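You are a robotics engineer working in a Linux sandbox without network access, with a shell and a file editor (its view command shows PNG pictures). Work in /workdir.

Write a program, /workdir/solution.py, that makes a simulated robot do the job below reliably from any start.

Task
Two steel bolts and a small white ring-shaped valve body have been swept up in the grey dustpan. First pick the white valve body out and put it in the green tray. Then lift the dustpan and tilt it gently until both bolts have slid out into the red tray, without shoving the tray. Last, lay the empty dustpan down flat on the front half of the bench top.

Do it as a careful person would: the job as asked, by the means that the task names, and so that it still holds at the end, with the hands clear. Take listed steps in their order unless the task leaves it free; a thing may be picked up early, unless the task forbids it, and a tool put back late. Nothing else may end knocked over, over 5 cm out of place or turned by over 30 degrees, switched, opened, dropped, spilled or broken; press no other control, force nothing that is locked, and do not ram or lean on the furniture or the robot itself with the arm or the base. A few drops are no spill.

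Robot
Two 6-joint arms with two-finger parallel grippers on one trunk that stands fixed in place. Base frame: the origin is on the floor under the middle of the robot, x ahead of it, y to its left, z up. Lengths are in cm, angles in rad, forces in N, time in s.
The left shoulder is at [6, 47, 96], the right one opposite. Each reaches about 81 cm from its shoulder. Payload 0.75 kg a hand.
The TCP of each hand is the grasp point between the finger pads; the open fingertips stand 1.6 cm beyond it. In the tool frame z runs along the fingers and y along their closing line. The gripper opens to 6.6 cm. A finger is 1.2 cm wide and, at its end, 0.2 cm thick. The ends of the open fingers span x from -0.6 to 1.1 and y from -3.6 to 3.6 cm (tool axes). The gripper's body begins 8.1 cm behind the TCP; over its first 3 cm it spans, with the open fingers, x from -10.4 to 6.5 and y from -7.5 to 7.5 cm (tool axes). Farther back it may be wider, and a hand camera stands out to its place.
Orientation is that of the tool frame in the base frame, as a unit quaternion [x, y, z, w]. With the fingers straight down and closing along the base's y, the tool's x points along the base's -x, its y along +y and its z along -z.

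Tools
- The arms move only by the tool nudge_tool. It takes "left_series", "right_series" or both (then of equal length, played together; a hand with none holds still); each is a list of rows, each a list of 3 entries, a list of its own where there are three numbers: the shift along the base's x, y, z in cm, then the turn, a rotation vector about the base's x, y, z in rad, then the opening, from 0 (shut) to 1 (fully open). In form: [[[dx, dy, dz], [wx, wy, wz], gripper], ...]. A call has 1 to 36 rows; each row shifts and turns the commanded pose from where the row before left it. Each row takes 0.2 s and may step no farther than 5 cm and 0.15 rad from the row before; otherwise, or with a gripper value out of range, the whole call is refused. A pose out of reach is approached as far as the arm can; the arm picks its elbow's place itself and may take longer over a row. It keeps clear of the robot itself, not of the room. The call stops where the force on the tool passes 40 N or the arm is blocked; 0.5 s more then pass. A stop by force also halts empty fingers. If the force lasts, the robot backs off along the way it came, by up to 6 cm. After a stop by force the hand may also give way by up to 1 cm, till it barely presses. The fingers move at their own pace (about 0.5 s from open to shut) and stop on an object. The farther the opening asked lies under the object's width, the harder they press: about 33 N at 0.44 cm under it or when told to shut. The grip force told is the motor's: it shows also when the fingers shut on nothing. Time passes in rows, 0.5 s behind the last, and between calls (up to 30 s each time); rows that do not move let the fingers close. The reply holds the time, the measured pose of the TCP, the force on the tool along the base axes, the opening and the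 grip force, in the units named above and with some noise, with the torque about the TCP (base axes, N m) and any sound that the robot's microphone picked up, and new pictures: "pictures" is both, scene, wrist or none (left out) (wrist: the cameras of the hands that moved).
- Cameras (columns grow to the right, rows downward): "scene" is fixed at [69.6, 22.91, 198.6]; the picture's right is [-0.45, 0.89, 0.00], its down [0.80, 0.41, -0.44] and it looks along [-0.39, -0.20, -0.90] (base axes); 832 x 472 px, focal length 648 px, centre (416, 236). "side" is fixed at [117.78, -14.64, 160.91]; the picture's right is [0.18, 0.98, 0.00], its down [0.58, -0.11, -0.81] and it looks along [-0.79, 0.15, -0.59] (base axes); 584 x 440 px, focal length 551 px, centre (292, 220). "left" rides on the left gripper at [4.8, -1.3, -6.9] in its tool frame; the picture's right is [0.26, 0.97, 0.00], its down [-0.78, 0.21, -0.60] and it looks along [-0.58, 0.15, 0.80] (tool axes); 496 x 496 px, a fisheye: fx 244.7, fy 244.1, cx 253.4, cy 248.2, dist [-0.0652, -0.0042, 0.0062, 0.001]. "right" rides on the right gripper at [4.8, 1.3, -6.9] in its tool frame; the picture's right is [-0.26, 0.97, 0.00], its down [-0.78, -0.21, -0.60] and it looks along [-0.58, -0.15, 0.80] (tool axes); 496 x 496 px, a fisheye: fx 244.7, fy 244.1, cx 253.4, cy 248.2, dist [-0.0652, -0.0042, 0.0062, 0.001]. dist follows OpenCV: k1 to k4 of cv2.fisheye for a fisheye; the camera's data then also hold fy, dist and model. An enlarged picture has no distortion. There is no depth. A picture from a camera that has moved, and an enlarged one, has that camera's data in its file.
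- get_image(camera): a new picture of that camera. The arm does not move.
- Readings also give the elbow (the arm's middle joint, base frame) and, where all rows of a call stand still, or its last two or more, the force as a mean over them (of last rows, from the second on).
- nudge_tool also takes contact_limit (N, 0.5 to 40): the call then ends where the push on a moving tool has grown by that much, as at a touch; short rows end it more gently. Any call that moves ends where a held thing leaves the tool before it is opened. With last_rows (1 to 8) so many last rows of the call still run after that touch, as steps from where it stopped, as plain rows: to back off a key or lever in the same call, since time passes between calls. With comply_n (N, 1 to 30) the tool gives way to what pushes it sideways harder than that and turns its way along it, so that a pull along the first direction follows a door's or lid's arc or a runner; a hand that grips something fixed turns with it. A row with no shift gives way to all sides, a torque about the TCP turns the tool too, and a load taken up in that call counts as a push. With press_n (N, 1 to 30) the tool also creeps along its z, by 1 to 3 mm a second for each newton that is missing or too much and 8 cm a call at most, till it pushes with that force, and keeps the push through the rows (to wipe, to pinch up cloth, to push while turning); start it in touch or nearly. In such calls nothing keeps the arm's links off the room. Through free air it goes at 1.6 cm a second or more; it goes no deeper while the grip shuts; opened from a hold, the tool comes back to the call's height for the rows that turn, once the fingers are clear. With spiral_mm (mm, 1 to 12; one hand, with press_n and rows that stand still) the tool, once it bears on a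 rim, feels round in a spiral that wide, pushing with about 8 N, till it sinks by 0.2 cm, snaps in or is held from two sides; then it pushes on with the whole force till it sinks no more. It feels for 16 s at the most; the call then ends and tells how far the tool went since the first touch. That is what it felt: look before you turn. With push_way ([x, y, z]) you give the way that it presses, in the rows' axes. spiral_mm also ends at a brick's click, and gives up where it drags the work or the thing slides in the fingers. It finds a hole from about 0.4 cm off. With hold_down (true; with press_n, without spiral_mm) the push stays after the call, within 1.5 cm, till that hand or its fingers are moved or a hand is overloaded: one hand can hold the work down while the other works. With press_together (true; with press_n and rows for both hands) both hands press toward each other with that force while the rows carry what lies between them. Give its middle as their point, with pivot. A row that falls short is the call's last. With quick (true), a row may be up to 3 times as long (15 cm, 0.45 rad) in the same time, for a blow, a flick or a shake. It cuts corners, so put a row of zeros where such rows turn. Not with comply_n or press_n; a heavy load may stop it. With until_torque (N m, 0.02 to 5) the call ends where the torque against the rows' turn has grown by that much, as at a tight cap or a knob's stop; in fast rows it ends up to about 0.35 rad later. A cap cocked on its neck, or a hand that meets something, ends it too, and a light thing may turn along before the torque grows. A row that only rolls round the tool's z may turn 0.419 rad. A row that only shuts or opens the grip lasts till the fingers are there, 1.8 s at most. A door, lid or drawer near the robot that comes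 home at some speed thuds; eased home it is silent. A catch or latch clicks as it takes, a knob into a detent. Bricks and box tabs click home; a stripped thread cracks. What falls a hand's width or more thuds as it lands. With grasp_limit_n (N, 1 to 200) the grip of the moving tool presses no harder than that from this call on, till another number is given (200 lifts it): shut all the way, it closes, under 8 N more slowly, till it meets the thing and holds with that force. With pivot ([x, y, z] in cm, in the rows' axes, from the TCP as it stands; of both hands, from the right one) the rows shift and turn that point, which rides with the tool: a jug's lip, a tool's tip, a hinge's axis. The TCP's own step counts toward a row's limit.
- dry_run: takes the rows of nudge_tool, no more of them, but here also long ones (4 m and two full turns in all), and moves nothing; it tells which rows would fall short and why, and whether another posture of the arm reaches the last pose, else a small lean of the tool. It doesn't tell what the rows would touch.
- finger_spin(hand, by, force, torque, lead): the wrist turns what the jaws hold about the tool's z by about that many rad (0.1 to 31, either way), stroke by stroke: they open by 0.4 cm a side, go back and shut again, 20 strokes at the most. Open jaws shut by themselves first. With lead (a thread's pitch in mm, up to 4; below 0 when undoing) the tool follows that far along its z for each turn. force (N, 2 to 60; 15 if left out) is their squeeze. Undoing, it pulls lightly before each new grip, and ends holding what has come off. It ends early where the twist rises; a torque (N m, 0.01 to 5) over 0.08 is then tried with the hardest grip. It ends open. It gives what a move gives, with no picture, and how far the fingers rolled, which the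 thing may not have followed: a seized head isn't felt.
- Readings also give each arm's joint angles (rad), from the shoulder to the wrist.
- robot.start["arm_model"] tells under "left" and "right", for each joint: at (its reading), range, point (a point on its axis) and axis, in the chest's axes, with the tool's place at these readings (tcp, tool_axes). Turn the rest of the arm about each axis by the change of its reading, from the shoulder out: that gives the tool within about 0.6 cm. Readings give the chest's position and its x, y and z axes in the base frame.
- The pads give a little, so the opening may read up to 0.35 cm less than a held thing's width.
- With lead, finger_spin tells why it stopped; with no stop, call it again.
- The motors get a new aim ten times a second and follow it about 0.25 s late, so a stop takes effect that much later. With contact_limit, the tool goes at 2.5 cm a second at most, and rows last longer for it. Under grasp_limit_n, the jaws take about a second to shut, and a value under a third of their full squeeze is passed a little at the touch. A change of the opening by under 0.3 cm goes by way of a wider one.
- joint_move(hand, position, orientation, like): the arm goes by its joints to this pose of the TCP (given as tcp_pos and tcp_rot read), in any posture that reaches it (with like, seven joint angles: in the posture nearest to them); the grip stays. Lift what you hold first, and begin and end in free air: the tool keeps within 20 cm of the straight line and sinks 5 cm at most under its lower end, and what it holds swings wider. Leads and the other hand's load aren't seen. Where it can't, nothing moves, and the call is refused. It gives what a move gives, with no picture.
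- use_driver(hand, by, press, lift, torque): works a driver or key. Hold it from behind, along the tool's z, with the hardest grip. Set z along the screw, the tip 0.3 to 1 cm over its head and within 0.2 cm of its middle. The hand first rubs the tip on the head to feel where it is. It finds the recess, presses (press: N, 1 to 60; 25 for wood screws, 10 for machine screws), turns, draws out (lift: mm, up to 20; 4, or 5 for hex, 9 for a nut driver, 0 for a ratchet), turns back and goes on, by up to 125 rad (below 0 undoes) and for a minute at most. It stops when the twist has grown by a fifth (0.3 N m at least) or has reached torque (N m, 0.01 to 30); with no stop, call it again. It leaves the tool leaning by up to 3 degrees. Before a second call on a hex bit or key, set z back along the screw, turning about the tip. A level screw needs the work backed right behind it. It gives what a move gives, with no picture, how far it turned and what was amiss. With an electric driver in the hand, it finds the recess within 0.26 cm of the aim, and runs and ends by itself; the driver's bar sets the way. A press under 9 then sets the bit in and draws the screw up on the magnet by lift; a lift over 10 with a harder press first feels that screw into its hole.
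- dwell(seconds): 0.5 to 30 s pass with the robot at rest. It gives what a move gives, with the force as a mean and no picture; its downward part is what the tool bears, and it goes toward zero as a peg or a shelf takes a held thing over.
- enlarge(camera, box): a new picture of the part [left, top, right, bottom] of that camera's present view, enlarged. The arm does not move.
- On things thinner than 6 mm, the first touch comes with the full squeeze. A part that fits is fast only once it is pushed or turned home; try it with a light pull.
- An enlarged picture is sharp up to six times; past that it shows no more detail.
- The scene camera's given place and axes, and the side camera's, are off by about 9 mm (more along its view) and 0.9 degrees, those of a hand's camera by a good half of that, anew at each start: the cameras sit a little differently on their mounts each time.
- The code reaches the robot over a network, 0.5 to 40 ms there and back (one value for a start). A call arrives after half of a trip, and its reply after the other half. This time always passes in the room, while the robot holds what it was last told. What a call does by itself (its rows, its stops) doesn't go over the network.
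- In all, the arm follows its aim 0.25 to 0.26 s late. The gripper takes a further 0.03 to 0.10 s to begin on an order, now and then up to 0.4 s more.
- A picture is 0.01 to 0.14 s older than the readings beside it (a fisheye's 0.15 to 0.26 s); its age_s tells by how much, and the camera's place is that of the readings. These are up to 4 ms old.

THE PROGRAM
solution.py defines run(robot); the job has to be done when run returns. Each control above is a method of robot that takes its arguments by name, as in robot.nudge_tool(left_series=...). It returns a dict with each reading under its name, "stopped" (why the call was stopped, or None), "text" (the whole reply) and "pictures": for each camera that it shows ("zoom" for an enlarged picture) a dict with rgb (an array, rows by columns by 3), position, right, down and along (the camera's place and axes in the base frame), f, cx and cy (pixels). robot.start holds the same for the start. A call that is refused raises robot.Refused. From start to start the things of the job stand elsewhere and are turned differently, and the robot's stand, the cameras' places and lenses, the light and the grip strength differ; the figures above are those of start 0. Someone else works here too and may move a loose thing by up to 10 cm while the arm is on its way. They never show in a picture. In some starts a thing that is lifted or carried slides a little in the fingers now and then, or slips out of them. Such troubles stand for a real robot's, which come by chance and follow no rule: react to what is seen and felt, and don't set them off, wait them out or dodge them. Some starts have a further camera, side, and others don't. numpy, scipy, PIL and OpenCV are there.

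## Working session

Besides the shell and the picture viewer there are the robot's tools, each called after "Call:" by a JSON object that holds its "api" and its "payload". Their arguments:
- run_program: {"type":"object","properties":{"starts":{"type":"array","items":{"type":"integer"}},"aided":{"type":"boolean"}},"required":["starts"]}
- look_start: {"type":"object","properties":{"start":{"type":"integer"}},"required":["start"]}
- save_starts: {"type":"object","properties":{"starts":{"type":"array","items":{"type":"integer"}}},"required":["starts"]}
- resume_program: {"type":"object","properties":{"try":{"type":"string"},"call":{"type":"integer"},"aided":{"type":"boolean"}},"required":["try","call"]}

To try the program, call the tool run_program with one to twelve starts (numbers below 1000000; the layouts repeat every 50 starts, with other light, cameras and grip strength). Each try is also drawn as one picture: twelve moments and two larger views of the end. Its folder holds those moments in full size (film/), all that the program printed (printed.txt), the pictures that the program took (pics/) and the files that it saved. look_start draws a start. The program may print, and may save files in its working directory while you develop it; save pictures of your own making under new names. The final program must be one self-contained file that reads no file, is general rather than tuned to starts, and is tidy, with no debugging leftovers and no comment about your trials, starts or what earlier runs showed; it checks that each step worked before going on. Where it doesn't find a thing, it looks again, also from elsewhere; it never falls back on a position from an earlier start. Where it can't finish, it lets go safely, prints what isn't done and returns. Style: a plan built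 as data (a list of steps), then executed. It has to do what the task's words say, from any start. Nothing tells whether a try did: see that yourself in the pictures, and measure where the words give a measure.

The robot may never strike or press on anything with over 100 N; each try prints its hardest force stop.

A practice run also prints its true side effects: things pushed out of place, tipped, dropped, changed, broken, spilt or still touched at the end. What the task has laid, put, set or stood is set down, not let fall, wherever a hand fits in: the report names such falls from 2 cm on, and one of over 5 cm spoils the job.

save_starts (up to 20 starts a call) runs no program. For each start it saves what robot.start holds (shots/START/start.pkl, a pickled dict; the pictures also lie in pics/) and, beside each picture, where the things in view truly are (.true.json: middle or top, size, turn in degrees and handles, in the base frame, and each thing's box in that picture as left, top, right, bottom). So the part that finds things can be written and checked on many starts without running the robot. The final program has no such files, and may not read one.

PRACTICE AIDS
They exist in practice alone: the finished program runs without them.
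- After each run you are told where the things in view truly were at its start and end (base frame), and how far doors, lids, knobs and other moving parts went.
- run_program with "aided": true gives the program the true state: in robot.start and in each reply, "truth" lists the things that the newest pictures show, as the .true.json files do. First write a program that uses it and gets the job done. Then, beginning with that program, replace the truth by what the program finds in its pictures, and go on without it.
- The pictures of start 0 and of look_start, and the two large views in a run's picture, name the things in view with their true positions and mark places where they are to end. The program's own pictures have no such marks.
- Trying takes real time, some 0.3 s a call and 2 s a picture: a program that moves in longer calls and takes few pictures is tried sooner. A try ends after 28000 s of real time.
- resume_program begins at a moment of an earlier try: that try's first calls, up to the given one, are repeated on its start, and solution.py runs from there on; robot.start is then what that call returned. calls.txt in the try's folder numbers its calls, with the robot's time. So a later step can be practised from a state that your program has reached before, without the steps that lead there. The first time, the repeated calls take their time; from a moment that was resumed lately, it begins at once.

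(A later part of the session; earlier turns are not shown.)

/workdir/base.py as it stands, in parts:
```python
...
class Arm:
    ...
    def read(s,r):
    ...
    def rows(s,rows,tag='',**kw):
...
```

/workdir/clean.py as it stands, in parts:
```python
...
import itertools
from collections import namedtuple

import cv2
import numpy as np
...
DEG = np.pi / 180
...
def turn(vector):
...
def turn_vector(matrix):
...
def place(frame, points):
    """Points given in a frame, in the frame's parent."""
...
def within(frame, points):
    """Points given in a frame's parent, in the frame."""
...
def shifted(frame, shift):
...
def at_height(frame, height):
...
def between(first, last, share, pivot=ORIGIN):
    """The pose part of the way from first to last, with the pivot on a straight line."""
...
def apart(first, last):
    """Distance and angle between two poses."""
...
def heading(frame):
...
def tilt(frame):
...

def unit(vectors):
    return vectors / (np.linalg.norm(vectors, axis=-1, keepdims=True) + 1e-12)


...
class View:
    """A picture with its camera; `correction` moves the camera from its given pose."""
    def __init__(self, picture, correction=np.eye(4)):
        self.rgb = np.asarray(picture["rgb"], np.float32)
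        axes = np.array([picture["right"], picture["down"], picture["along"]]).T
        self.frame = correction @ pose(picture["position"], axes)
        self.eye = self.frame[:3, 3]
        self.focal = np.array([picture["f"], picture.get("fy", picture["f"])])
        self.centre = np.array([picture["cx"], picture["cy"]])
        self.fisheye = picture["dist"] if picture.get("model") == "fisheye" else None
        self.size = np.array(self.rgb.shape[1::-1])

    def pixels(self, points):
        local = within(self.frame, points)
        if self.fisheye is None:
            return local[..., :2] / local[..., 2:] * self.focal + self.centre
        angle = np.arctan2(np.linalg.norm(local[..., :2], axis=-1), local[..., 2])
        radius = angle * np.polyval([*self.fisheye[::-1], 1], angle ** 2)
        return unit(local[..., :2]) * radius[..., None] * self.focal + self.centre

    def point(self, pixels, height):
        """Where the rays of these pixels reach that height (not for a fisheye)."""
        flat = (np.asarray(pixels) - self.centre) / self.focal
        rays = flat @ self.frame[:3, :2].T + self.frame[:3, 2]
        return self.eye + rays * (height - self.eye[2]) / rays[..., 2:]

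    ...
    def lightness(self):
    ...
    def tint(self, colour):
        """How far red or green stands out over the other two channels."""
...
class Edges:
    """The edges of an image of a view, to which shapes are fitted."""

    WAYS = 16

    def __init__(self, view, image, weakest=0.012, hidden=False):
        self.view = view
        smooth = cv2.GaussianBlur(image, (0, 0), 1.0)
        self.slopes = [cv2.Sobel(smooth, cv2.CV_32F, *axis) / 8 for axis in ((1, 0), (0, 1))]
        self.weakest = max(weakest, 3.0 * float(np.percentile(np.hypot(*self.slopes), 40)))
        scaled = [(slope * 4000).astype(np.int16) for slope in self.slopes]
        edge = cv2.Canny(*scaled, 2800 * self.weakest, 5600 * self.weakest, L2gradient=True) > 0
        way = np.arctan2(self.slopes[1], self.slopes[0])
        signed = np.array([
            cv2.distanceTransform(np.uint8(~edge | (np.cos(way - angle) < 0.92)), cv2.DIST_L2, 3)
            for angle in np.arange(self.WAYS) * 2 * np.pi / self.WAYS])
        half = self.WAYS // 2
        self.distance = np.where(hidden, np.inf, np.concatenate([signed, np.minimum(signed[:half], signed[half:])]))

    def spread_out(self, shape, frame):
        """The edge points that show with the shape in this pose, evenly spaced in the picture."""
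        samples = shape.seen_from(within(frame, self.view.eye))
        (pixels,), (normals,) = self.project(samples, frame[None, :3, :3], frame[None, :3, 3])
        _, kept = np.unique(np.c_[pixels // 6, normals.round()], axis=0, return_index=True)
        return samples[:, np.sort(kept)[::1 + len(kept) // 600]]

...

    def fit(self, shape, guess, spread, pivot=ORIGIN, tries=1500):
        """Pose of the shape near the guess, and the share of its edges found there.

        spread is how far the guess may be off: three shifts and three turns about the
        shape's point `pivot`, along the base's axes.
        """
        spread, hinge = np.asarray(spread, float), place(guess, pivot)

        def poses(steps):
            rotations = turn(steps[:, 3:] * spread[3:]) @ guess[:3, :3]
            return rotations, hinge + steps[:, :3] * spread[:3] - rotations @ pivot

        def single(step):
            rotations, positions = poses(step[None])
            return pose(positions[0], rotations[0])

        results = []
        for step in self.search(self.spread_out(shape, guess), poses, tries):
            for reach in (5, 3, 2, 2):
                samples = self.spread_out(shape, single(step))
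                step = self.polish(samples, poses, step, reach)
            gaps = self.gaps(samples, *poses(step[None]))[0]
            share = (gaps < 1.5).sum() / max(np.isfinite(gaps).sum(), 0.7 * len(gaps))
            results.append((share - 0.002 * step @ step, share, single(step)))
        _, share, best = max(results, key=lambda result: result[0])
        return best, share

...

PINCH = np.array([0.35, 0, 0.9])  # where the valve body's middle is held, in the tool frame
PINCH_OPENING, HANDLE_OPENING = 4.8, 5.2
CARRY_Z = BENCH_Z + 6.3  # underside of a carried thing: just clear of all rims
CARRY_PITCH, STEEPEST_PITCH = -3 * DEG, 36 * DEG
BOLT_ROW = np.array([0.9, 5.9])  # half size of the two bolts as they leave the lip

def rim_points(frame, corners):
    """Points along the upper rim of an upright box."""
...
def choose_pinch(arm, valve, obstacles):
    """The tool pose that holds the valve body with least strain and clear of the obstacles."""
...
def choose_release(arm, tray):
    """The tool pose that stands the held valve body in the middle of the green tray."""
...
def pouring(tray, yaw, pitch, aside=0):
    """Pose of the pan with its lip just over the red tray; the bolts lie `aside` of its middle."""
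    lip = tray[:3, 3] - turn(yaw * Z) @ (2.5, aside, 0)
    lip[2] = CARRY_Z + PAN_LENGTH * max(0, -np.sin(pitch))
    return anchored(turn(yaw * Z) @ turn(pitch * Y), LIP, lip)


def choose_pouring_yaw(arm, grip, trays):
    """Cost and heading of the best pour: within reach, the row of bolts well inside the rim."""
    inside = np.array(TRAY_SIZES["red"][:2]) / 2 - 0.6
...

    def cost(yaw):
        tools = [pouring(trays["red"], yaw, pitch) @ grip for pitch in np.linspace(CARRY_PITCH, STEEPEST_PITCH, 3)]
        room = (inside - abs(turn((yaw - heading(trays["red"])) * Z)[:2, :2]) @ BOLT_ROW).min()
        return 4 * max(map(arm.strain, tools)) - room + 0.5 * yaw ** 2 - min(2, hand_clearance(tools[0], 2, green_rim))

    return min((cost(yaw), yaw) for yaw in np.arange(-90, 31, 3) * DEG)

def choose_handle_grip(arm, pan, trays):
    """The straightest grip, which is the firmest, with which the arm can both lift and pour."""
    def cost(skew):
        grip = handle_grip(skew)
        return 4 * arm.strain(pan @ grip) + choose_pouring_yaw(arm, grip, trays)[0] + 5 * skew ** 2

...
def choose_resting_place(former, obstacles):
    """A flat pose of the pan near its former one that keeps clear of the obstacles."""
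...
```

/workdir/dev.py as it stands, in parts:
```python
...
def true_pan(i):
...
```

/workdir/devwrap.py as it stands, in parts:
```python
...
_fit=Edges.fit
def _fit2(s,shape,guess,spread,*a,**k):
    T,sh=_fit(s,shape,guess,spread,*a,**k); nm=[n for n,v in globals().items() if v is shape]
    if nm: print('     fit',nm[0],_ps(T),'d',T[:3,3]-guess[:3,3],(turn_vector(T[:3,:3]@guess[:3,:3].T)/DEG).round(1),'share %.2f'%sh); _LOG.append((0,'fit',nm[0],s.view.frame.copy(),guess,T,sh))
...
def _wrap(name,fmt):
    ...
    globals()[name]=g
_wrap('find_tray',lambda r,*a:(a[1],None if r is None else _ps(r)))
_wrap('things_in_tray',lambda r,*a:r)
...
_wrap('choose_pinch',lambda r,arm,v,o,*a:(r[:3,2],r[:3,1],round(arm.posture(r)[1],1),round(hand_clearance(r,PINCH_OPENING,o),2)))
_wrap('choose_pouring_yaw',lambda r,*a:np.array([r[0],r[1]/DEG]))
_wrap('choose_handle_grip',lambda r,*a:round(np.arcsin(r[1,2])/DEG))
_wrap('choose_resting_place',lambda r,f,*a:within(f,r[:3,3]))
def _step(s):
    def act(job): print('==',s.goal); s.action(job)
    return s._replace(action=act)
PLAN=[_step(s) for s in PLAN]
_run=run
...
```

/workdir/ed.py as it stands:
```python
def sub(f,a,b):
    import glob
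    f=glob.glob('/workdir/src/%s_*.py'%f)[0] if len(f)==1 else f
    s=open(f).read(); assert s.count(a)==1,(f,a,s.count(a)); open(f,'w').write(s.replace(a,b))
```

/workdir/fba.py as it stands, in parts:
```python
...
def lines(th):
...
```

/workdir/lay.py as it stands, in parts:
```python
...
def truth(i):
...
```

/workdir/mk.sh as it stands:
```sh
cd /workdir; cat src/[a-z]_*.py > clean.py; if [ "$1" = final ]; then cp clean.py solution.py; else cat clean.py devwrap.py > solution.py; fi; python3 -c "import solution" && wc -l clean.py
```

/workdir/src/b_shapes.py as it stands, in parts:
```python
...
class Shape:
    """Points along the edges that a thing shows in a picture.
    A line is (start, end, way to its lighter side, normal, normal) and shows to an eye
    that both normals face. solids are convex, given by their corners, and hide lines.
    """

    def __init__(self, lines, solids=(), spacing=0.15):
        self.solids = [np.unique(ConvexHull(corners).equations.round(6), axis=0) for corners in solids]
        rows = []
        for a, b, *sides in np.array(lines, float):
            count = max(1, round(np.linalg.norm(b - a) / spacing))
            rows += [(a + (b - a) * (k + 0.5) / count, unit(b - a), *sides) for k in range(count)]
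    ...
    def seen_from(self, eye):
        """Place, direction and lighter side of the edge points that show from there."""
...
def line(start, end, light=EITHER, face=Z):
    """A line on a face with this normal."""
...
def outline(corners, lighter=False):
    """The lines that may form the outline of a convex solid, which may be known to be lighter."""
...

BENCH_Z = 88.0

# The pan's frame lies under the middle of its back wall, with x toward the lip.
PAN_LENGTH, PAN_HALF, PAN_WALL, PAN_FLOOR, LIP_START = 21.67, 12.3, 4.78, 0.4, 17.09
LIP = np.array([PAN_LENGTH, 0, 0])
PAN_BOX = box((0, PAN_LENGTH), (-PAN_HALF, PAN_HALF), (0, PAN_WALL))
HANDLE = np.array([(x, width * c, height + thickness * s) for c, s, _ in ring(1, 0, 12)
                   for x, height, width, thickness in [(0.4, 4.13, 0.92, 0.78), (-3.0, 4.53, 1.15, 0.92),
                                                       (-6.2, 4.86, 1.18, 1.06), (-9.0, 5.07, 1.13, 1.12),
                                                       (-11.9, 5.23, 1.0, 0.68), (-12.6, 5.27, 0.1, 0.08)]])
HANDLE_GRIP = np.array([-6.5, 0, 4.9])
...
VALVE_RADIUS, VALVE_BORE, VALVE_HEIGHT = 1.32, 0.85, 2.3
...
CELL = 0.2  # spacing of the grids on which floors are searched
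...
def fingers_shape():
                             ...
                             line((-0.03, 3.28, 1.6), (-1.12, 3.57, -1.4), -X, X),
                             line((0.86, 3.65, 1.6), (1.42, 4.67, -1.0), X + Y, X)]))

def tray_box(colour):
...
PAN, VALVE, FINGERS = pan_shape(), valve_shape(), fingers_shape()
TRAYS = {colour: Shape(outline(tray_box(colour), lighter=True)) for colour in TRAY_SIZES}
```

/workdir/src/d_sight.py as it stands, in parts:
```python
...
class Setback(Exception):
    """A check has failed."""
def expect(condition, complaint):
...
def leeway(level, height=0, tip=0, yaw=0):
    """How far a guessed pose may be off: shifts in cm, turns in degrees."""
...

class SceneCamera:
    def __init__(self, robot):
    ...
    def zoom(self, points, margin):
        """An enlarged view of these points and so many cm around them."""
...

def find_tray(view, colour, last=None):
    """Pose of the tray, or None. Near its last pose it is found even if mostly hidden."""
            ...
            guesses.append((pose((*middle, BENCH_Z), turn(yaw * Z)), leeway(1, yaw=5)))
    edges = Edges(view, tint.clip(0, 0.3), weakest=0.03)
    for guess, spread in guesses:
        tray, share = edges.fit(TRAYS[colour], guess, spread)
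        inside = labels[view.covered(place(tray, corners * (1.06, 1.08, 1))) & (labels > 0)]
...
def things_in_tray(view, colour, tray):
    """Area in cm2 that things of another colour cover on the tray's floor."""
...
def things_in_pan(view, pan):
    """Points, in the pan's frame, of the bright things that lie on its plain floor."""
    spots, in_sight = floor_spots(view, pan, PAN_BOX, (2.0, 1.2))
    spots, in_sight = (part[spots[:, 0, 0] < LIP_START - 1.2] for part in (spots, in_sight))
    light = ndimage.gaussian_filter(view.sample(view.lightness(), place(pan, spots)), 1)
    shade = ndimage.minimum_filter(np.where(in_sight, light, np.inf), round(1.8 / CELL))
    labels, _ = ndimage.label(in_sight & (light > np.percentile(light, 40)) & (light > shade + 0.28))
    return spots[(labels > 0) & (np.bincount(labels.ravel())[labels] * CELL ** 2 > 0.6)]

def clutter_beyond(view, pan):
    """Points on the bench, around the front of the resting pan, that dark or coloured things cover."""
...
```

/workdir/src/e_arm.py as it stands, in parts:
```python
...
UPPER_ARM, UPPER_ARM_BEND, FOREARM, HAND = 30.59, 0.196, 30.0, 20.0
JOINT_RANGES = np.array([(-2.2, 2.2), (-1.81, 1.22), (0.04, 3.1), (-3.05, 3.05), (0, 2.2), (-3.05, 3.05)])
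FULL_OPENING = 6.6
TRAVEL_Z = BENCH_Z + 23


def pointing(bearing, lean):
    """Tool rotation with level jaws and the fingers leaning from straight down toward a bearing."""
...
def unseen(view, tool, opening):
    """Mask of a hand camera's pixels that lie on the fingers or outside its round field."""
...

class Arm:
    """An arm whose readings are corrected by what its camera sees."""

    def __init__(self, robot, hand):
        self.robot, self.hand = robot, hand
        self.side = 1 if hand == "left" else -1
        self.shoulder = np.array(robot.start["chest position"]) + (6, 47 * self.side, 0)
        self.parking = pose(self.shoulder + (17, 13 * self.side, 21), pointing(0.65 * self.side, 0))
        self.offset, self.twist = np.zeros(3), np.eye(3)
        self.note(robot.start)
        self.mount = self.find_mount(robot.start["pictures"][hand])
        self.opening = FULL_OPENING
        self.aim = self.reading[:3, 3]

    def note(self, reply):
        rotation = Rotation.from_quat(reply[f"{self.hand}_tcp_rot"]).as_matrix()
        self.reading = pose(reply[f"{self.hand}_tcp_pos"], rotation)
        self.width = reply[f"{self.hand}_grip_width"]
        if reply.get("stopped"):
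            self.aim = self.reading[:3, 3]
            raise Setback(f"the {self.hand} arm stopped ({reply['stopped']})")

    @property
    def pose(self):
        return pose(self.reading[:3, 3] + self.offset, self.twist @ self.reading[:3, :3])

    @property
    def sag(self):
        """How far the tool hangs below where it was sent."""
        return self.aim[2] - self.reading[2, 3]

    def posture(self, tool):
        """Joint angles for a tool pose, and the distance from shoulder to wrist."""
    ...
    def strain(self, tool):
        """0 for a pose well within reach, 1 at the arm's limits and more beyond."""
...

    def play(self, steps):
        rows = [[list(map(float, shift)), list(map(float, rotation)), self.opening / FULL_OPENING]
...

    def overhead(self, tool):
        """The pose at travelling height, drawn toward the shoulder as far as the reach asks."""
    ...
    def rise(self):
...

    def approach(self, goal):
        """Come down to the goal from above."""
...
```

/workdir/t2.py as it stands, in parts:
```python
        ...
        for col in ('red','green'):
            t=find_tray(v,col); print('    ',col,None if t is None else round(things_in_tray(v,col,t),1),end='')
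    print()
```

```bash
cd /workdir; python3 - <<'E'
from ed import sub
# shapes carry their colour; Edges binds a view and a shape
sub('b','''that both normals face. solids are convex, given by their corners, and hide lines.
    """

    def __init__(self, lines, solids=(), spacing=0.15):
''','''that both normals face. solids are convex, given by their corners, and hide lines.
    With a colour the edges are sought in that tint, otherwise in the lightness.
    """

    def __init__(self, lines, solids=(), colour=None, contrast=0.012):
        self.colour, self.contrast = colour, contrast
''')
sub('b',"/ spacing))","/ 0.15))")
sub('b',"X + Y, X)]))","X + Y, X)]), contrast=0.03)")
sub('b',"Shape(outline(tray_box(colour), lighter=True))","Shape(outline(tray_box(colour), lighter=True), colour=colour, contrast=0.03)")
sub('c','''    """The edges of an image of a view, to which shapes are fitted."""''','''    """Fits a shape to the edges in a view."""''')
sub('c','''    def __init__(self, view, image, weakest=0.012, hidden=False):
        self.view = view
''','''    def __init__(self, view, shape):
        self.view, self.shape = view, shape
        image = view.tint(shape.colour).clip(0, 0.3) if shape.colour else view.lightness()
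''')
sub('c',"max(weakest, 3.0","max(shape.contrast, 3.0")
sub('c',"""        self.distance = np.where(hidden, np.inf, np.concatenate([signed, np.minimum(signed[:half], signed[half:])]))
""","""        self.distance = np.concatenate([signed, np.minimum(signed[:half], signed[half:])])
        self.distance[:, view.hidden] = np.inf
""")
sub('c',"def spread_out(self, shape, frame):","def spread_out(self, frame):")
sub('c',"samples = shape.seen_from(","samples = self.shape.seen_from(")
sub('c',"def fit(self, shape, guess,","def fit(self, guess,")
sub('c',"self.spread_out(shape, guess)","self.spread_out(guess)")
sub('c',"self.spread_out(shape, single(step))","self.spread_out(single(step))")
sub('c',"""        self.size = np.array(self.rgb.shape[1::-1])
""","""        self.size = np.array(self.rgb.shape[1::-1])
        self.hidden = np.zeros(self.rgb.shape[:2], bool)

    def radius(self, angle):
        \"\"\"How far from the picture's centre, in focal lengths, a ray at this angle shows.\"\"\"
        return np.tan(angle) if self.fisheye is None else angle * np.polyval([*self.fisheye[::-1], 1], angle ** 2)
""")
sub('c',"""        if self.fisheye is None:
            return local[..., :2] / local[..., 2:] * self.focal + self.centre
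        angle = np.arctan2(np.linalg.norm(local[..., :2], axis=-1), local[..., 2])
        radius = angle * np.polyval([*self.fisheye[::-1], 1], angle ** 2)
        return unit(local[..., :2]) * radius[..., None] * self.focal + self.centre
""","""        aside = np.hypot(local[..., :1], local[..., 1:2]) + 1e-12
        return local[..., :2] / aside * self.radius(np.arctan2(aside, local[..., 2:])) * self.focal + self.centre
""")
sub('c',""" reach that height (not for a fisheye).\"\"\"
        flat = (np.asarray(pixels) - self.centre) / self.focal
        rays = flat @ self.frame[:3, :2].T + self.frame[:3, 2]
""",""" reach that height.\"\"\"
        flat, table = (pixels - self.centre) / self.focal, np.linspace(0, 1.4, 300)
        angle = np.interp(np.linalg.norm(flat, axis=-1, keepdims=True), self.radius(table), table)
        rays = np.tan(angle) * unit(flat) @ self.frame[:3, :2].T + self.frame[:3, 2]
""")
sub('a','''def unit(''','''def laid_flat(frame, height):
    return at_height(pose(frame[:3, 3], turn(heading(frame) * Z)), height)


def unit(''')
sub('d',"""    edges = Edges(view, tint.clip(0, 0.3), weakest=0.03)
""","""    edges = Edges(view, TRAYS[colour])
""")
sub('d',"edges.fit(TRAYS[colour], guess, spread)","edges.fit(guess, spread + doubt(view))")
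sub('d','''class SceneCamera:''','''READING_ERROR = leeway(2.2, 1.2, 3, 3)  # how far a hand may truly be from where it is read


def doubt(view):
    return 0 if view.fisheye is None else READING_ERROR


class SceneCamera:''')
sub('d','''def find_tray(''','''def find_pan(view):
    """Rough pose of the pan anywhere on the bench before the robot, or None."""
    spread = np.array([10, 14, 0, 0, 0, 0.25]) + doubt(view)
    pan, share = Edges(view, PAN).fit(pose(BENCH_FRONT), spread, LIP / 2, tries=20000)
    return pan if share > 0.4 else None


def find_valve(view, spot, reach):
    """Pose of the valve body within about that reach of a spot, or None."""
    guess = at_height(pose(spot), BENCH_Z + PAN_FLOOR + VALVE_HEIGHT / 2)
    valve, share = Edges(view, VALVE).fit(guess, leeway(reach / 2) + doubt(view), tries=12000)
    return laid_flat(valve, guess[2, 3]) if share > 0.65 else None


def find_tray(''')
sub('d',"""    spots, in_sight = (part[spots[:, 0, 0] < LIP_START - 1.2] for part in (spots, in_sight))
""","")
sub('d',"""    shade = ndimage.minimum_filter(np.where(in_sight, light, np.inf), round(1.8 / CELL))
    labels, _ = ndimage.label(in_sight & (light > np.percentile(light, 40)) & (light > shade + 0.28))
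""","""    stands_out = ndimage.white_tophat(light, round(2.6 / CELL)) > 0.25
    labels, _ = ndimage.label(in_sight & stands_out & (light > np.median(light)))
""")
sub('b',"BENCH_Z = 88.0\n","BENCH_Z = 88.0\nBENCH_FRONT = np.array([38, 0, BENCH_Z])  # about the middle of what both arms reach\n")

# arm
sub('e',"(0.04, 3.1), (-3.05, 3.05)","(0.04, 2.9), (-3.05, 1.3)")
s=open('src/e_arm.py').read()
s=s[:s.index('class Arm:')]+'''class Arm:
    """An arm whose readings are corrected by what its camera sees."""

    def __init__(self, robot, hand):
        self.robot, self.hand = robot, hand
        self.side = 1 if hand == "left" else -1
        self.shoulder = np.array(robot.start["chest position"]) + (6, 47 * self.side, 0)
        self.parking = pose(self.shoulder + (17, 13 * self.side, 21), pointing(0.65 * self.side, 0))
        self.offset, self.twist = np.zeros(3), np.eye(3)
        self.slack = np.ones(2)  # the way that shoulder and elbow last turned, from 0 to 1
        self.opening, self.taken_at = FULL_OPENING, None
        self.note(robot.start)
        self.mount = self.find_mount(robot.start["pictures"][hand])

    def note(self, reply):
        rotation = Rotation.from_quat(reply[f"{self.hand}_tcp_rot"]).as_matrix()
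        self.reading = pose(reply[f"{self.hand}_tcp_pos"], rotation)
        self.width = reply[f"{self.hand}_grip_width"]
        expect(not reply.get("stopped"), f"the {self.hand} arm {reply.get('stopped')}")

    def corrected(self, reading):
        return pose(reading[:3, 3] + self.offset, self.twist @ reading[:3, :3])

    @property
    def pose(self):
        return self.corrected(self.reading)

    @property
    def holding(self):
        return self.opening == 0 and self.width > 1.2

'''+s[s.index('    def posture'):s.index('    def play')]+'''    def row(self, shift=ORIGIN, rotation=ORIGIN):
        return [shift.tolist(), rotation.tolist(), self.opening / FULL_OPENING]

    def row_between(self, first, last):
        """The row from one pose to the next. Where shoulder or elbow reverses, it leads by their friction."""
        (angles, reach), (after, _) = self.posture(first), self.posture(last)
        slack = (self.slack + ((after - angles)[1:3] / 0.005).clip(-0.5, 0.5)).clip(0, 1)
        lead, self.slack = (slack - self.slack) * (0.00075 * reach, 0.011), slack
        axis = turn(angles[0] * Z) @ Y
        elbow = self.shoulder + UPPER_ARM * turn((angles[1] + UPPER_ARM_BEND) * axis) @ Z
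        return self.row(last[:3, 3] - first[:3, 3] + np.cross(axis, lead @ (last[:3, 3] - [self.shoulder, elbow])),
                        turn_vector(last[:3, :3] @ first[:3, :3].T) + lead.sum() * axis)

    def play(self, rows):
        for first in range(0, len(rows), 36):
            self.note(self.robot.nudge_tool(**{f"{self.hand}_series": rows[first:first + 36]}))

    def move(self, goal, speed=10.0, turn_speed=0.35, pivot=ORIGIN):
        """Ease to the goal, with the tool's point `pivot` on a straight line."""
        start = self.pose
        distance, angle = apart(start, goal)
        times = np.linspace(0, 1, 4 + int(max(distance / speed, angle / turn_speed) / 0.2))
        path = [between(start, goal, share, pivot) for share in times ** 2 * (3 - 2 * times)]
        self.play([*map(self.row_between, path, path[1:]), self.row()])

    def settle(self, goal, tolerance=0.35, pivot=ORIGIN, **speeds):
        """Move to the goal and make up for what the soft joints fall short, but never push on."""
        shortfall = 0
        for _ in range(4):
            self.move(goal, pivot=pivot, **speeds)
            distance, angle = apart(self.pose @ pose(pivot), goal @ pose(pivot))
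            if distance < tolerance and angle < max(0.02, tolerance / 30):
                return
            shortfall = shortfall + goal[:3, 3] - self.pose[:3, 3]
            expect(np.linalg.norm(shortfall) < 3.5, f"the {self.hand} hand does not get to its place")

    def swing(self, goal):
        """Go through free air by the joints, in the posture that the plans reckon with."""
        angles = self.posture(goal)[0]
        like = np.insert(angles * (-self.side, 1, 1, -self.side, 1, -self.side), 2, 0)
        self.slack = (angles > self.posture(self.reading)[0])[1:3].astype(float)
        self.offset, self.twist = np.zeros(3), np.eye(3)
        self.note(self.robot.joint_move(hand=self.hand, position=goal[:3, 3].tolist(), like=like.tolist(),
                                        orientation=Rotation.from_matrix(goal[:3, :3]).as_quat().tolist()))

'''+s[s.index('    def overhead'):s.index('    def approach')]+'''    def hover(self, tool):
        self.rise()
        self.swing(self.overhead(tool))

    def park(self):
        if apart(self.reading, self.parking)[0] > 4:
            self.rise()
            self.swing(self.parking)

    def grip(self, opening):
        if opening != self.opening:
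            self.opening, self.taken_at = opening, self.reading
            self.play([self.row()] * 3)

    def put_back(self):
        """Bring a held thing back to where it was taken."""
        if self.holding:
            home = self.corrected(self.taken_at)
            height = max(self.pose[2, 3], home[2, 3] + min(apart(self.pose, home)[0], CARRY_HEIGHT))
            for stop in (at_height(self.pose, height), at_height(home, height), home):
                self.settle(stop, tolerance=0.7, speed=4, turn_speed=0.15)

    def find_mount(self, picture):
        """Tell from the open fingertips how the camera sits on the hand."""
        view = View(picture, np.linalg.inv(self.reading))
        fingers, share = Edges(view, FINGERS).fit(pose(), leeway(0.5, 0.5, 0.3, 0.3), view.eye, tries=3000)
        return np.linalg.inv(fingers) if share > 0.75 else None

    def look(self):
        picture = self.robot.get_image(camera=self.hand)["pictures"][self.hand]
        if self.mount is None:
            self.mount = self.find_mount(picture)
        expect(self.mount is not None, f"the {self.hand} camera does not show the fingertips")
        view = View(picture, self.pose @ self.mount @ np.linalg.inv(self.reading))
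        view.hidden = unseen(view, self.pose, self.width)
        return view

    def align(self, shape, known, spread):
        """Correct the readings by where the hand's camera shows a thing whose pose is known, if it does."""
        view = self.look()
        seen, share = Edges(view, shape).fit(known, spread, within(known, view.eye), tries=12000)
        if share > 0.5:
            true = known @ np.linalg.inv(seen) @ self.pose
            self.offset, self.twist = true[:3, 3] - self.reading[:3, 3], true[:3, :3] @ self.reading[:3, :3].T
        return share > 0.5


'''
s=s.replace("TRAVEL_Z = BENCH_Z + 23\n","TRAVEL_Z = BENCH_Z + 23\nCARRY_HEIGHT = 6.3  # of a carried thing's underside over the bench: just clear of all rims\n")
open('src/e_arm.py','w').write(s)
sub('f',"CARRY_Z = BENCH_Z + 6.3  # underside of a carried thing: just clear of all rims\n","")
sub('f',"lip[2] = CARRY_Z +","lip[2] = BENCH_Z + CARRY_HEIGHT +")
sub('f',"[0.35, 0, 0.9]","[0.35, 0, 1.15]")
sub('f',"""BOLT_ROW =""","""# The stages of the pour: the pan's pitch, and how fast (rad/s) it is reached.
TILTS = [(CARRY_PITCH, 0.12), (7 * DEG, 0.08), (15 * DEG, 0.06), (21 * DEG, 0.02), (27 * DEG, 0.02),
         (STEEPEST_PITCH, 0.03)]
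# The hand's way to the handle, as shifts from the grip in the pan's frame.
HANDLE_APPROACH = np.array([(-8, -8, 1), (-3, -4, 0.2), (0, 0, 0)])
BOLT_ROW =""")
E
cat > src/g_job.py <<'E'
# ---------------------------------------------------------------- the job

class Job:
    """What is known about the things, and the actions of the plan."""

    def __init__(self, robot):
        self.camera = SceneCamera(robot)
        self.left, self.right = Arm(robot, "left"), Arm(robot, "right")
        self.trays = {"red": None, "green": None}
        self.pan = self.pan_home = None
        self.grip = None  # the right tool's pose in the pan's frame
        self.contents = self.clutter = None

    # Looking.

    def search(self, what, finder, view, spot):
        """What the finder finds in the view, or else in a second one, or else from a hand above the spot."""
        found = finder(view)
        if found is None:
            found = finder(self.camera.zoom(spot, 30))
        if found is None:
            arm = self.left if spot[1] > 0 else self.right
            arm.grip(FULL_OPENING)
            arm.hover(pose(spot, pointing(arm.posture(pose(spot))[0][0], 0)))
            found = finder(arm.look())
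            arm.park()
        expect(found is not None, f"no camera shows {what}")
        return found

    def survey(self):
        """With both arms out of the way, find the resting pan, what is in it, and the trays."""
        self.left.park()
        self.right.park()
        wide = self.camera.wide()
        self.pan = self.search("the dustpan", find_pan, wide, BENCH_FRONT)
        close = self.view_of_pan()
        self.pan, share = Edges(close, PAN).fit(self.pan, leeway(1.5, 1.5, 3, 2), LIP / 2, tries=4000)
        expect(share > 0.55, "the dustpan does not show clearly")
        if self.pan_home is None:
            self.camera.level(self.pan, wide, close)
        if lies_flat(self.pan):
            self.pan = laid_flat(self.pan, BENCH_Z)
        self.contents, self.clutter = things_in_pan(close, self.pan), clutter_beyond(wide, self.pan)
        for (colour, last), side in zip(self.trays.items(), (-1, 1)):
            spot = place(self.pan, (12, 33 * side, 0)) if last is None else last[:3, 3]
            self.trays[colour] = self.search(f"the {colour} tray", partial(find_tray, colour, last), wide, spot)

    def view_of_pan(self):
        return self.camera.zoom(place(self.pan, np.vstack([PAN_BOX, HANDLE])), 2)

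    def check_pan_unmoved(self):
        pan, share = Edges(self.view_of_pan(), PAN).fit(self.pan, leeway(0.3, 0.3, 0.5, 0.5))
        expect(share > 0.35 and pan_travel(self.pan, pan) < 1.5, "the dustpan has moved")

    def follow_tray(self, view, colour):
        tray = find_tray(colour, self.trays[colour], view)
        if tray is None:
            tray = find_tray(colour, self.trays[colour], self.camera.wide())
        expect(tray is not None, f"the {colour} tray is out of sight")
        self.trays[colour] = tray

    def check_in_tray(self, what, colour, least_area):
        def finder(view):
            tray = find_tray(colour, self.trays[colour], view)
            return None if tray is None or things_in_tray(view, colour, tray) < least_area else tray

        spot = self.trays[colour][:3, 3]
        self.search(f"{what} in the {colour} tray", finder, self.camera.zoom(spot, 18), spot)

    def rims(self):
        return np.vstack([rim_points(tray, tray_box(colour)) for colour, tray in self.trays.items()])

    # The valve body, with the left hand.

    def pick_valve(self):
        arm, middle = self.left, place(self.pan, LIP / 2)
        valve = self.search("the valve body", partial(find_valve, middle, 12), self.view_of_pan(), middle)
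        others = place(self.pan, self.contents)
        others = others[np.linalg.norm(others - valve[:3, 3], axis=1) > 2.2]
        walls = place(self.pan, PAN.samples[PAN.samples[:, 0, 2] > 1, 0][::5])
        pinch = choose_pinch(arm, valve[:3, 3], np.vstack([others, walls, self.rims()]))
        arm.grip(FULL_OPENING)
        arm.hover(pinch @ pose(-13 * Z))
        arm.settle(pinch @ pose(-13 * Z), tolerance=1)
        expect(arm.align(PAN, self.pan, READING_ERROR), "the dustpan is not where it was")
        arm.grip(PINCH_OPENING)
        for stand_off, spread in ((5, leeway(0.6, 0.3)), (2, leeway(0.3, 0.2))):
            arm.settle(shifted(pinch, stand_off * Z), speed=5)
            expect(arm.align(VALVE, valve, spread), "the valve body is not where it was")
        arm.settle(pinch, tolerance=0.25, speed=3)
        arm.grip(0)
        self.check_valve_held()
        arm.settle(shifted(arm.pose, CARRY_HEIGHT * Z), tolerance=0.7, speed=4)

    def check_valve_held(self):
        expect(1.9 < self.left.width < 3.3, "the valve body is not between the fingers")

    def set_valve_down(self):
        arm = self.left
        for _ in range(5):
            self.follow_tray(self.camera.zoom(self.trays["green"][:3, 3], 25), "green")
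            release = choose_release(arm, self.trays["green"])
            above = shifted(release, CARRY_HEIGHT * Z)
            arm.settle(above, tolerance=0.7, speed=7)
            self.check_valve_held()
            aligned = arm.align(TRAYS["green"], self.trays["green"], leeway(1.2, 0.7, 1.5, 1.5))
            if aligned and apart(arm.pose @ pose(PINCH), above @ pose(PINCH))[0] < 2:
                return arm.settle(release, speed=3)
        raise Setback("the hand does not get over the green tray")

    def release_valve(self):
        self.left.grip(PINCH_OPENING)
        self.left.park()

    def check_valve_in_tray(self):
        self.check_in_tray("the valve body", "green", 3)

    # The dustpan, with the right hand.

    def lift_pan(self):
        arm = self.right
        if arm.holding:
            return
        self.survey()
        if lies_flat(self.pan):
            self.pan_home = self.pan
        self.grip = choose_handle_grip(arm, self.pan, self.trays)
        first, *others = (self.pan @ shifted(self.grip, shift) for shift in HANDLE_APPROACH)
        arm.grip(FULL_OPENING)
        arm.hover(first)
        self.check_pan_unmoved()
        arm.settle(first, tolerance=1)
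        expect(arm.align(PAN, self.pan, READING_ERROR), "the dustpan is not where it was")
        arm.grip(HANDLE_OPENING)
        for stop in others:
            arm.settle(stop, speed=4)
            self.check_pan_unmoved()
            expect(arm.align(PAN, self.pan, leeway(0.6, 0.5, 1.2, 1.2)), "the handle is not where it was")
        arm.settle(self.pan @ self.grip)
        arm.grip(0)
        self.check_pan_held()
        self.grip = np.linalg.inv(self.pan) @ arm.pose
        self.pan = self.pan @ pose(-1.5 * X)  # frees the lip from what stands before it
        arm.move(self.pan @ self.grip, speed=2)
        raised = laid_flat(self.pan, BENCH_Z + CARRY_HEIGHT) @ pose(rotation=turn(CARRY_PITCH * Y))
        self.carry(lambda: raised, speed=3)

    def check_pan_held(self):
        expect(1.9 < self.right.width < 3.0, "the dustpan's handle is not squarely between the fingers")

    def follow_pan(self):
        """See how the carried pan sits in the hand, what lies in it and where the red tray is."""
        expect(self.right.holding, "the dustpan has slipped out")
        guess = self.right.pose @ np.linalg.inv(self.grip)
        view = self.camera.zoom(np.vstack([place(guess, PAN_BOX), place(self.trays["red"], tray_box("red"))]), 4)
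        edges = Edges(view, PAN)
        pan, share = edges.fit(guess, leeway(1, 1, 2.5, 3), HANDLE_GRIP, tries=4000)
        if share < 0.7:
            pan, share = edges.fit(guess, leeway(1.5, 1.5, 8, 12), HANDLE_GRIP, tries=30000)
        expect(share > 0.45, "the dustpan has swung round in the fingers")
        self.pan, self.grip = pan, np.linalg.inv(pan) @ self.right.pose
        self.contents = things_in_pan(view, pan)
        self.follow_tray(view, "red")

    def carry(self, goal, speed=4.0, turn_speed=0.12, tolerance=1.0):
        """Bring the pan to the pose that goal() gives, leg by leg, with a look after each."""
        for _ in range(8):
            way = pan_travel(self.pan, goal())
            if way < tolerance:
                return
            stop = between(self.pan @ self.grip, goal() @ self.grip, 1 / np.ceil(way / 22))
            self.right.settle(stop, 0.6, within(self.grip, LIP), speed=speed, turn_speed=turn_speed)
            self.follow_pan()
        expect(pan_travel(self.pan, goal()) < tolerance + 1, "the dustpan does not follow the hand")

    def pour_bolts(self):
        _, yaw = choose_pouring_yaw(self.right, self.grip, self.trays)
        aside = 0
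        for pitch, turn_speed in TILTS:
            self.check_pan_held()
            if len(self.contents):
                aside = (self.contents[:, 1].min() + self.contents[:, 1].max()) / 2
            elif pitch == STEEPEST_PITCH:
                break
            self.carry(lambda: pouring(self.trays["red"], yaw, pitch, aside), turn_speed=turn_speed)
        self.right.move(shifted(self.right.pose, 2 * Z), speed=3)
        self.carry(lambda: shifted(pouring(self.trays["red"], yaw, 0, aside), 3 * Z), tolerance=3)

    def check_pan_empty(self):
        expect(len(self.contents) == 0, "something is still in the dustpan")

    def lay_pan_down(self):
        arm = self.right
        if not arm.holding:
            return
        rest = choose_resting_place(self.pan_home, np.vstack([self.clutter, self.rims()]))
        self.carry(lambda: shifted(rest, (CARRY_HEIGHT + 1) * Z), tolerance=1.5)
        self.carry(lambda: shifted(rest, 1.5 * Z), speed=3, tolerance=0.8)
        for _ in range(3):
            arm.move(shifted(rest @ self.grip, -0.2 * Z), speed=1.5)
            self.follow_pan()
            if place(self.pan, PAN_BOX)[:, 2].min() < BENCH_Z + 0.2:
                return arm.grip(HANDLE_OPENING)
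        raise Setback("the dustpan does not come down onto the bench")

    def release_pan(self):
        """Draw the open fingers off the handle along the way they came."""
        arm = self.right
        arm.grip(HANDLE_OPENING)
        if arm.pose[2, 3] < TRAVEL_Z - 6:
            start = arm.pose
            for shift in HANDLE_APPROACH[1::-1]:
                arm.settle(shifted(start, turn(heading(self.pan) * Z) @ shift), tolerance=0.7, speed=4)
        arm.park()

    def check_pan_flat(self):
        expect(lies_flat(self.pan), "the dustpan does not lie flat")

    def check_bolts_in_tray(self):
        self.check_in_tray("both bolts", "red", 6)

    def put_things_back(self):
        self.left.put_back()
        self.right.put_back()


# ---------------------------------------------------------------- the plan

Step = namedtuple("Step", "goal actions attempts")

PLAN = [
    Step("put the valve body in the green tray",
         [Job.survey, Job.pick_valve, Job.check_valve_held, Job.set_valve_down, Job.release_valve,
          Job.check_valve_in_tray], attempts=5),
    Step("pour both bolts into the red tray",
         [Job.lift_pan, Job.pour_bolts, Job.check_pan_empty], attempts=4),
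    Step("lay the dustpan flat on the bench",
         [Job.lift_pan, Job.lay_pan_down, Job.release_pan, Job.survey, Job.check_pan_flat], attempts=3),
    Step("confirm that the parts lie in their trays",
         [Job.check_pan_empty, Job.check_valve_in_tray, Job.check_bolts_in_tray], attempts=1),
]

# After a setback each of these is tried, so that both hands end empty and clear.
LETTING_GO = [Job.lay_pan_down, Job.put_things_back, Job.release_valve, Job.release_pan]


def run(robot):
    job = Job(robot)

    def attempt(goal, actions):
        try:
            for action in actions:
                action(job)
        except (Setback, robot.Refused) as trouble:
            print(f"Could not {goal}: {trouble}")
            return False
        return True

    for number, step in enumerate(PLAN):
        for _ in range(step.attempts):
            if attempt(step.goal, step.actions):
                break
            for action in LETTING_GO:
                attempt("let go", [action])
        else:
            print("Not done:", "; ".join(left.goal for left in PLAN[number:]))
            return
E
python3 - <<'E'
from ed import sub
sub('a',"from collections import namedtuple\n","from collections import namedtuple\nfrom functools import partial\n")
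sub('d',"def find_valve(view, spot, reach):","def find_valve(spot, reach, view):")
sub('d',"def find_tray(view, colour, last=None):","def find_tray(colour, last, view):")
sub('d','''def find_pan(view):''','''def pan_travel(first, last):
    """How far the pan's corners lie apart in two poses, at the most."""
    return np.linalg.norm(place(last, PAN_BOX) - place(first, PAN_BOX), axis=1).max()


def lies_flat(pan):
    return tilt(pan) < 2.5 * DEG and place(pan, LIP / 2)[2] < BENCH_Z + 0.8


def find_pan(view):''')
sub('g',"""        if self.pan_home is None:
            self.camera.level(self.pan, wide, close)
        if lies_flat(self.pan):
            self.pan = laid_flat(self.pan, BENCH_Z)
""","""        if self.pan_home is None:  # the pan lies on the bench, which tells the camera's true height
            lift = pose((BENCH_Z - place(self.pan, LIP / 2)[2]) * Z)
            self.camera.correction = lift @ self.camera.correction
            self.pan_home = laid_flat(self.pan, BENCH_Z)
            return self.survey()
        if lies_flat(self.pan):
            self.pan = laid_flat(self.pan, BENCH_Z)
""")
sub('devwrap.py',"""def _fit2(s,shape,guess,spread,*a,**k):
    T,sh=_fit(s,shape,guess,spread,*a,**k); nm=[n for n,v in globals().items() if v is shape]""","""GREEN,RED=TRAYS['green'],TRAYS['red']
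def _fit2(s,guess,spread,*a,**k):
    T,sh=_fit(s,guess,spread,*a,**k); nm=[n for n,v in globals().items() if v is s.shape and (not v.colour or s.view.fisheye is not None)]""")
sub('devwrap.py',"(a[1],None if r is None","(a[0],None if r is None")
sub('devwrap.py',"""def _step(s):
    def act(job): print('==',s.goal); s.action(job)
    return s._replace(action=act)
PLAN=[_step(s) for s in PLAN]""","""def _act(f):
    def act(job): print('==',f.__name__); f(job)
    return act
PLAN=[s._replace(actions=[_act(f) for f in s.actions]) for s in PLAN]; LETTING_GO=[_act(f) for f in LETTING_GO]""")
sub('devwrap.py',"_wrap('choose_pouring_yaw',lambda r,*a:np.array([r[0],r[1]/DEG]))\n","""_mv=Arm.move
def _mv2(s,goal,*a,**k):
    _mv(s,goal,*a,**k); print('       miss',s.pose[:3,3]-goal[:3,3])
Arm.move=_mv2
""")
E
sed -i 's/find_tray(v,col)/find_tray(col,None,v)/' t2.py; sh mk.sh; python3 t2.py | grep start | sed 's/°//g'; cat > t3.py <<'E'
from dev import *
class R: pass
for i in range(40):
    r=R(); r.start=start(i); t=truth(i); v=View(r.start['pictures']['scene'])
    arm=Arm(r,'right'); la=Arm(r,'left'); pan=true_pan(i)
    trays={c:pose((*t[n]['centre'][:2],88),turn(t[n]['yaw']*DEG*Z)@turn((np.pi/2 if t[n]['size'][1]>t[n]['size'][0] else 0)*Z)) for c,n in (('red','scrap tray'),('green','passed tray'))}
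    g=choose_handle_grip(arm,pan,trays); c,yaw=choose_pouring_yaw(arm,g,trays)
    a=shifted(pan,6.3*Z)@g; b=pouring(trays['red'],yaw,CARRY_PITCH)@g
    path=[between(a,b,s) for s in np.linspace(0,1,9)]+[pouring(trays['red'],yaw,p*DEG)@g for p in (10,20,27)]
    first=pan@shifted(g,HANDLE_APPROACH[0])
    rel=(np.degrees(yaw-heading(trays['red']))+90)%180-90
    f=[find_pan(v) is not None]+[find_tray(c,None,v) is not None for c in trays]+[arm.mount is not None,la.mount is not None]
    print(i,'skew %.0f yaw %.0f rel %.0f'%(np.arcsin(g[1,2])/DEG,yaw/DEG,rel),'strain %.1f %.1f %.1f'%(max(map(arm.strain,path)),arm.strain(first),arm.strain(arm.overhead(first))),'' if all(f) else f,end=' | ' if i%3<2 else '\n')
E
python3 t3.py
```

```text
1048 clean.py
_start1 0:8(-6,9) 0:4(-5,6) -4:3(-3,6) -2:5(-6,5) -3:3(-5,5) 14:2(-4,5) 21:0 28:0 -1:0 -1:0 1:0 0:0 0:0 -2:0 0:0
start10 1:10(-6,9) 1:6(-6,6) 2:6(-6,6) -3:6(-6,6) -3:5(-6,6) -4:7(-6,5) -3:6(-6,5) 14:5(-6,5) 15:5(-6,5) 20:6(-7,4) 28:0 -1:0 0:0 0:0 0:0 -3:0 1:0
start11 0:8(-6,9) 0:5(-6,5) 0:4(-5,5) -3:4(-4,5) -3:4(-6,5) -3:3(-6,5)
_start2 0:7(-5,9) 0:4(-5,6) 1:3(-5,6) -3:4(-6,6) -4:4(-6,6) -4:4(-6,5) 15:0 14:0 20:0 28:0 -1:0 0:0 1:0 -1:0 -5:0 0:0
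start21 0:8(-6,9) 0:5(-6,5)
_start4 0:10(-6,9) 0:6(-6,5) 0:5(-6,5) -3:6(-6,5) -3:5(-6,5)
_start7 0:9(-6,9) 0:6(-6,6) -3:5(-6,5) -3:6(-6,5) -3:3(-6,5) 14:3(-6,4) 21:0 28:0 0:0 0:0 1:0 1:0 0:0 -1:0 0:0
_start8 0:9(-6,9) 0:5(-6,6) 0:4(-5,6) -3:4(-6,6) -4:6(-6,5) -3:6(-6,5) 15:5(-6,5) 14:6(-6,5) 20:0 28:0 -1:0 -5:0 0:0 0:0 -1:0 0:0
start15 0:9(-6,9) 0:5(-6,6) -1:0 -1:0 -8:0 -5:0 -3:0 -2:0 14:0 14:0 21:0 27:0 1:0 0:0 0:0 0:0 0:0 0:0
start23 0:9(-6,9) 0:6(-6,6) 0:6(-6,6) -3:5(-6,6) -2:5(-6,5) -3:6(-6,5) -3:4(-6,5) 14:4(-6,5) 21:0 28:0 0:0 -1:0 -1:0 0:0 -1:0 -5:0 0:0
0 skew 12 yaw -21 rel -90 strain 0.0 0.0 0.0  | 1 skew 18 yaw -54 rel -58 strain 0.0 0.0 0.0  | 2 skew 12 yaw -30 rel -25 strain 0.0 0.0 0.0 [True, True, False, True, True]
3 skew 12 yaw -30 rel 43 strain 0.1 0.0 0.0  | 4 skew 12 yaw -12 rel 24 strain 0.0 0.0 0.0  | 5 skew 12 yaw -24 rel 89 strain 0.0 0.0 0.0 
6 skew 12 yaw -36 rel 68 strain 0.0 0.0 0.0  | 7 skew 18 yaw -60 rel -56 strain 0.0 0.0 0.0  | 8 skew 12 yaw -24 rel 0 strain 0.0 0.0 0.0 
9 skew 12 yaw -24 rel 33 strain 0.0 0.0 0.0  | 10 skew 12 yaw -30 rel 69 strain 0.0 0.0 0.0  | 11 skew 12 yaw -21 rel 1 strain 0.0 0.0 0.0 
12 skew 12 yaw -18 rel 67 strain 0.0 0.0 0.0  | 13 skew 12 yaw -45 rel -66 strain 0.0 0.0 0.0  | 14 skew 18 yaw -30 rel 12 strain 0.1 0.0 0.0 
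15 skew 12 yaw -21 rel 69 strain 0.0 0.1 0.1  | 16 skew 12 yaw -33 rel -22 strain 0.0 0.0 0.0  | 17 skew 12 yaw -42 rel -68 strain 0.0 0.0 0.0 
18 skew 18 yaw -45 rel -66 strain 0.0 0.0 0.0 [True, False, False, True, True] | 19 skew 12 yaw 21 rel 46 strain 5.3 0.0 0.0  | 20 skew 12 yaw -48 rel -55 strain 0.0 0.0 0.0 [True, False, True, True, True]
21 skew 12 yaw -6 rel -90 strain 0.0 0.0 0.0  | 22 skew 12 yaw 9 rel 69 strain 6.9 0.0 0.0 [True, True, False, True, True] | 23 skew 24 yaw -57 rel -86 strain 0.1 0.2 0.2 
24 skew 12 yaw -27 rel -77 strain 0.0 0.0 0.0  | 25 skew 12 yaw -18 rel 47 strain 0.0 0.0 0.0  | 26 skew 12 yaw -21 rel 1 strain 0.0 0.0 0.0 
27 skew 12 yaw -21 rel -69 strain 0.0 0.0 0.0  | 28 skew 12 yaw -12 rel 32 strain 0.0 0.0 0.0  | 29 skew 18 yaw -45 rel -66 strain 0.0 0.0 0.0 
30 skew 12 yaw 24 rel 68 strain 4.6 0.0 0.0  | 31 skew 12 yaw -33 rel 67 strain 0.0 0.0 0.0  | 32 skew 12 yaw -12 rel 54 strain 0.0 0.0 0.0 
33 skew 12 yaw -24 rel -88 strain 0.0 0.0 0.0  | 34 skew 12 yaw -54 rel -52 strain 0.0 0.0 0.0  | 35 skew 12 yaw -30 rel -20 strain 0.0 0.0 0.0 
36 skew 12 yaw -18 rel 53 strain 0.0 0.0 0.0  | 37 skew 24 yaw -63 rel -67 strain 0.0 0.0 0.0  | 38 skew 12 yaw -24 rel -73 strain 0.0 0.0 0.0 
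39 skew 12 yaw -6 rel 30 strain 0.0 0.0 0.0  | 
```

```bash
cd /workdir; python3 - <<'E'
from ed import sub
sub('d',"""    stands_out = ndimage.white_tophat(light, round(2.6 / CELL)) > 0.25
    labels, _ = ndimage.label(in_sight & stands_out & (light > np.median(light)))
""","""    plain = in_sight & (spots[..., 0] < LIP_START - 1.2)
    over_shade = light - ndimage.minimum_filter(np.where(plain, light, np.inf), round(1.8 / CELL))
    contrast = np.where(plain, over_shade, ndimage.white_tophat(light, round(2.6 / CELL)))
    labels, _ = ndimage.label(in_sight & (contrast > 0.28) & (light > np.median(light)))
""")
sub('d',"that lie on its plain floor.","that lie on its floor or its lip.")
sub('f',"def choose_pouring_yaw(arm, grip, trays):","def choose_pouring_yaw(arm, pan, grip, trays):")
sub('f',"""        room = (inside""","""        tools += [between(pan @ grip, tools[0], share) for share in (0.4, 0.6, 0.8)]
        room = (inside""")
sub('f',"np.arange(-90, 31, 3)","np.arange(-90, 1, 3)")
sub('f',"choose_pouring_yaw(arm, grip, trays)[0]","choose_pouring_yaw(arm, pan, grip, trays)[0]")
sub('g',"choose_pouring_yaw(self.right, self.grip","choose_pouring_yaw(self.right, self.pan, self.grip")
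sub('t3.py',"choose_pouring_yaw(arm,g","choose_pouring_yaw(arm,pan,g")
sub('t3.py',"range(40)","(19,22,30)")
E
sh mk.sh; python3 t2.py | grep -E "start(2|10|8)" | sed 's/°//g'; python3 t3.py; cat > sm.py <<'E'
# one-line summaries of dev runs
import sys,re,glob,numpy as np
for run in sys.argv[1:]:
    t=open(run+'/printed.txt').read(); sec={}
    for m in re.finditer(r'== (\w+)\n(.*?)(?=\n?== |\Z)',t,re.S): sec.setdefault(m[1],[]).append(m[2])
    sh=lambda n,s:[float(x) for x in re.findall(r'fit %s .* share ([\d.]+)'%n,s)]
    mn=lambda l:'%.2f'%min(l) if l else '-'
    hand=lambda h,n:[float(x) for x in re.findall(r'get_image %s.*\n\s+fit %s .* share ([\d.]+)'%(h,n),t)]
    zoom=[float(x) for x in re.findall(r'enlarge scene.*\n\s+fit PAN .* share ([\d.]+)',t)]
    miss=np.array([[float(v) for v in x.split()] for x in re.findall(r'miss \[(.*?)\]',t)]) if 'miss' in t else np.zeros((1,3))
    F=[np.linalg.norm([float(v) for v in x.split()]) for x in re.findall(r' F \[(.*?)\]',t)]
    print(run.split('/')[-1],'Lpan',mn(hand('left','PAN')),'valve',mn(sh('VALVE',t)),'green',mn(sh('GREEN',t)),'Rpan',mn(hand('right','PAN')),'zoom',mn(zoom),'missz %.1f/%.1f'%(miss[:,2].min(),miss[:,2].max()),'F%.0f'%max(F),'tray',[round(float(x),1) for x in re.findall(r'things_in_tray ([\d.]+)',t)],'skew',re.findall(r'handle_grip (\d+)',t),re.findall(r'cpu \d+',t))
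    for l in t.splitlines():
        if re.search('Could not|Not done|Error|reach|None',l): print('    ',l[:170])
E
```

```text
1051 clean.py
start10 1:12(-6,9) 1:6(-6,6) 2:6(-6,6) -3:7(-6,6) -3:7(-6,6) -4:7(-6,5) -3:7(-6,5) 14:6(-6,5) 15:6(-6,5) 20:6(-7,4) 28:0 -1:0 0:0 0:0 0:0 -3:0 1:0
_start2 0:12(-6,9) 0:7(-6,6) 1:6(-6,6) -3:7(-6,6) -4:7(-6,6) -4:7(-6,5) 15:7(-7,5) 14:7(-7,6) 20:0 28:0 -1:0 0:0 1:0 -1:0 -5:0 0:0
start21 0:10(-6,9) 0:7(-6,5)
_start8 0:13(-6,9) 0:7(-6,6) 0:9(-6,6) -3:9(-6,6) -4:10(-6,7) -3:7(-6,5) 15:6(-6,5) 14:6(-6,5) 20:0 28:0 -1:0 -5:0 0:0 0:0 -1:0 0:0
start23 0:11(-6,9) 0:7(-6,6) 0:7(-6,6) -3:7(-6,6) -2:7(-6,5) -3:5(-6,5) -3:6(-6,5) 14:8(-6,7) 21:0 28:0 0:0 -1:0 -1:0 0:0 -1:0 -5:0 0:0
19 skew 12 yaw -27 rel -2 strain 0.0 0.0 0.0  | 22 skew 12 yaw -36 rel 24 strain 0.0 0.0 0.0 [True, True, False, True, True] | 30 skew 12 yaw -21 rel 23 strain 0.0 0.0 0.0  | 
```

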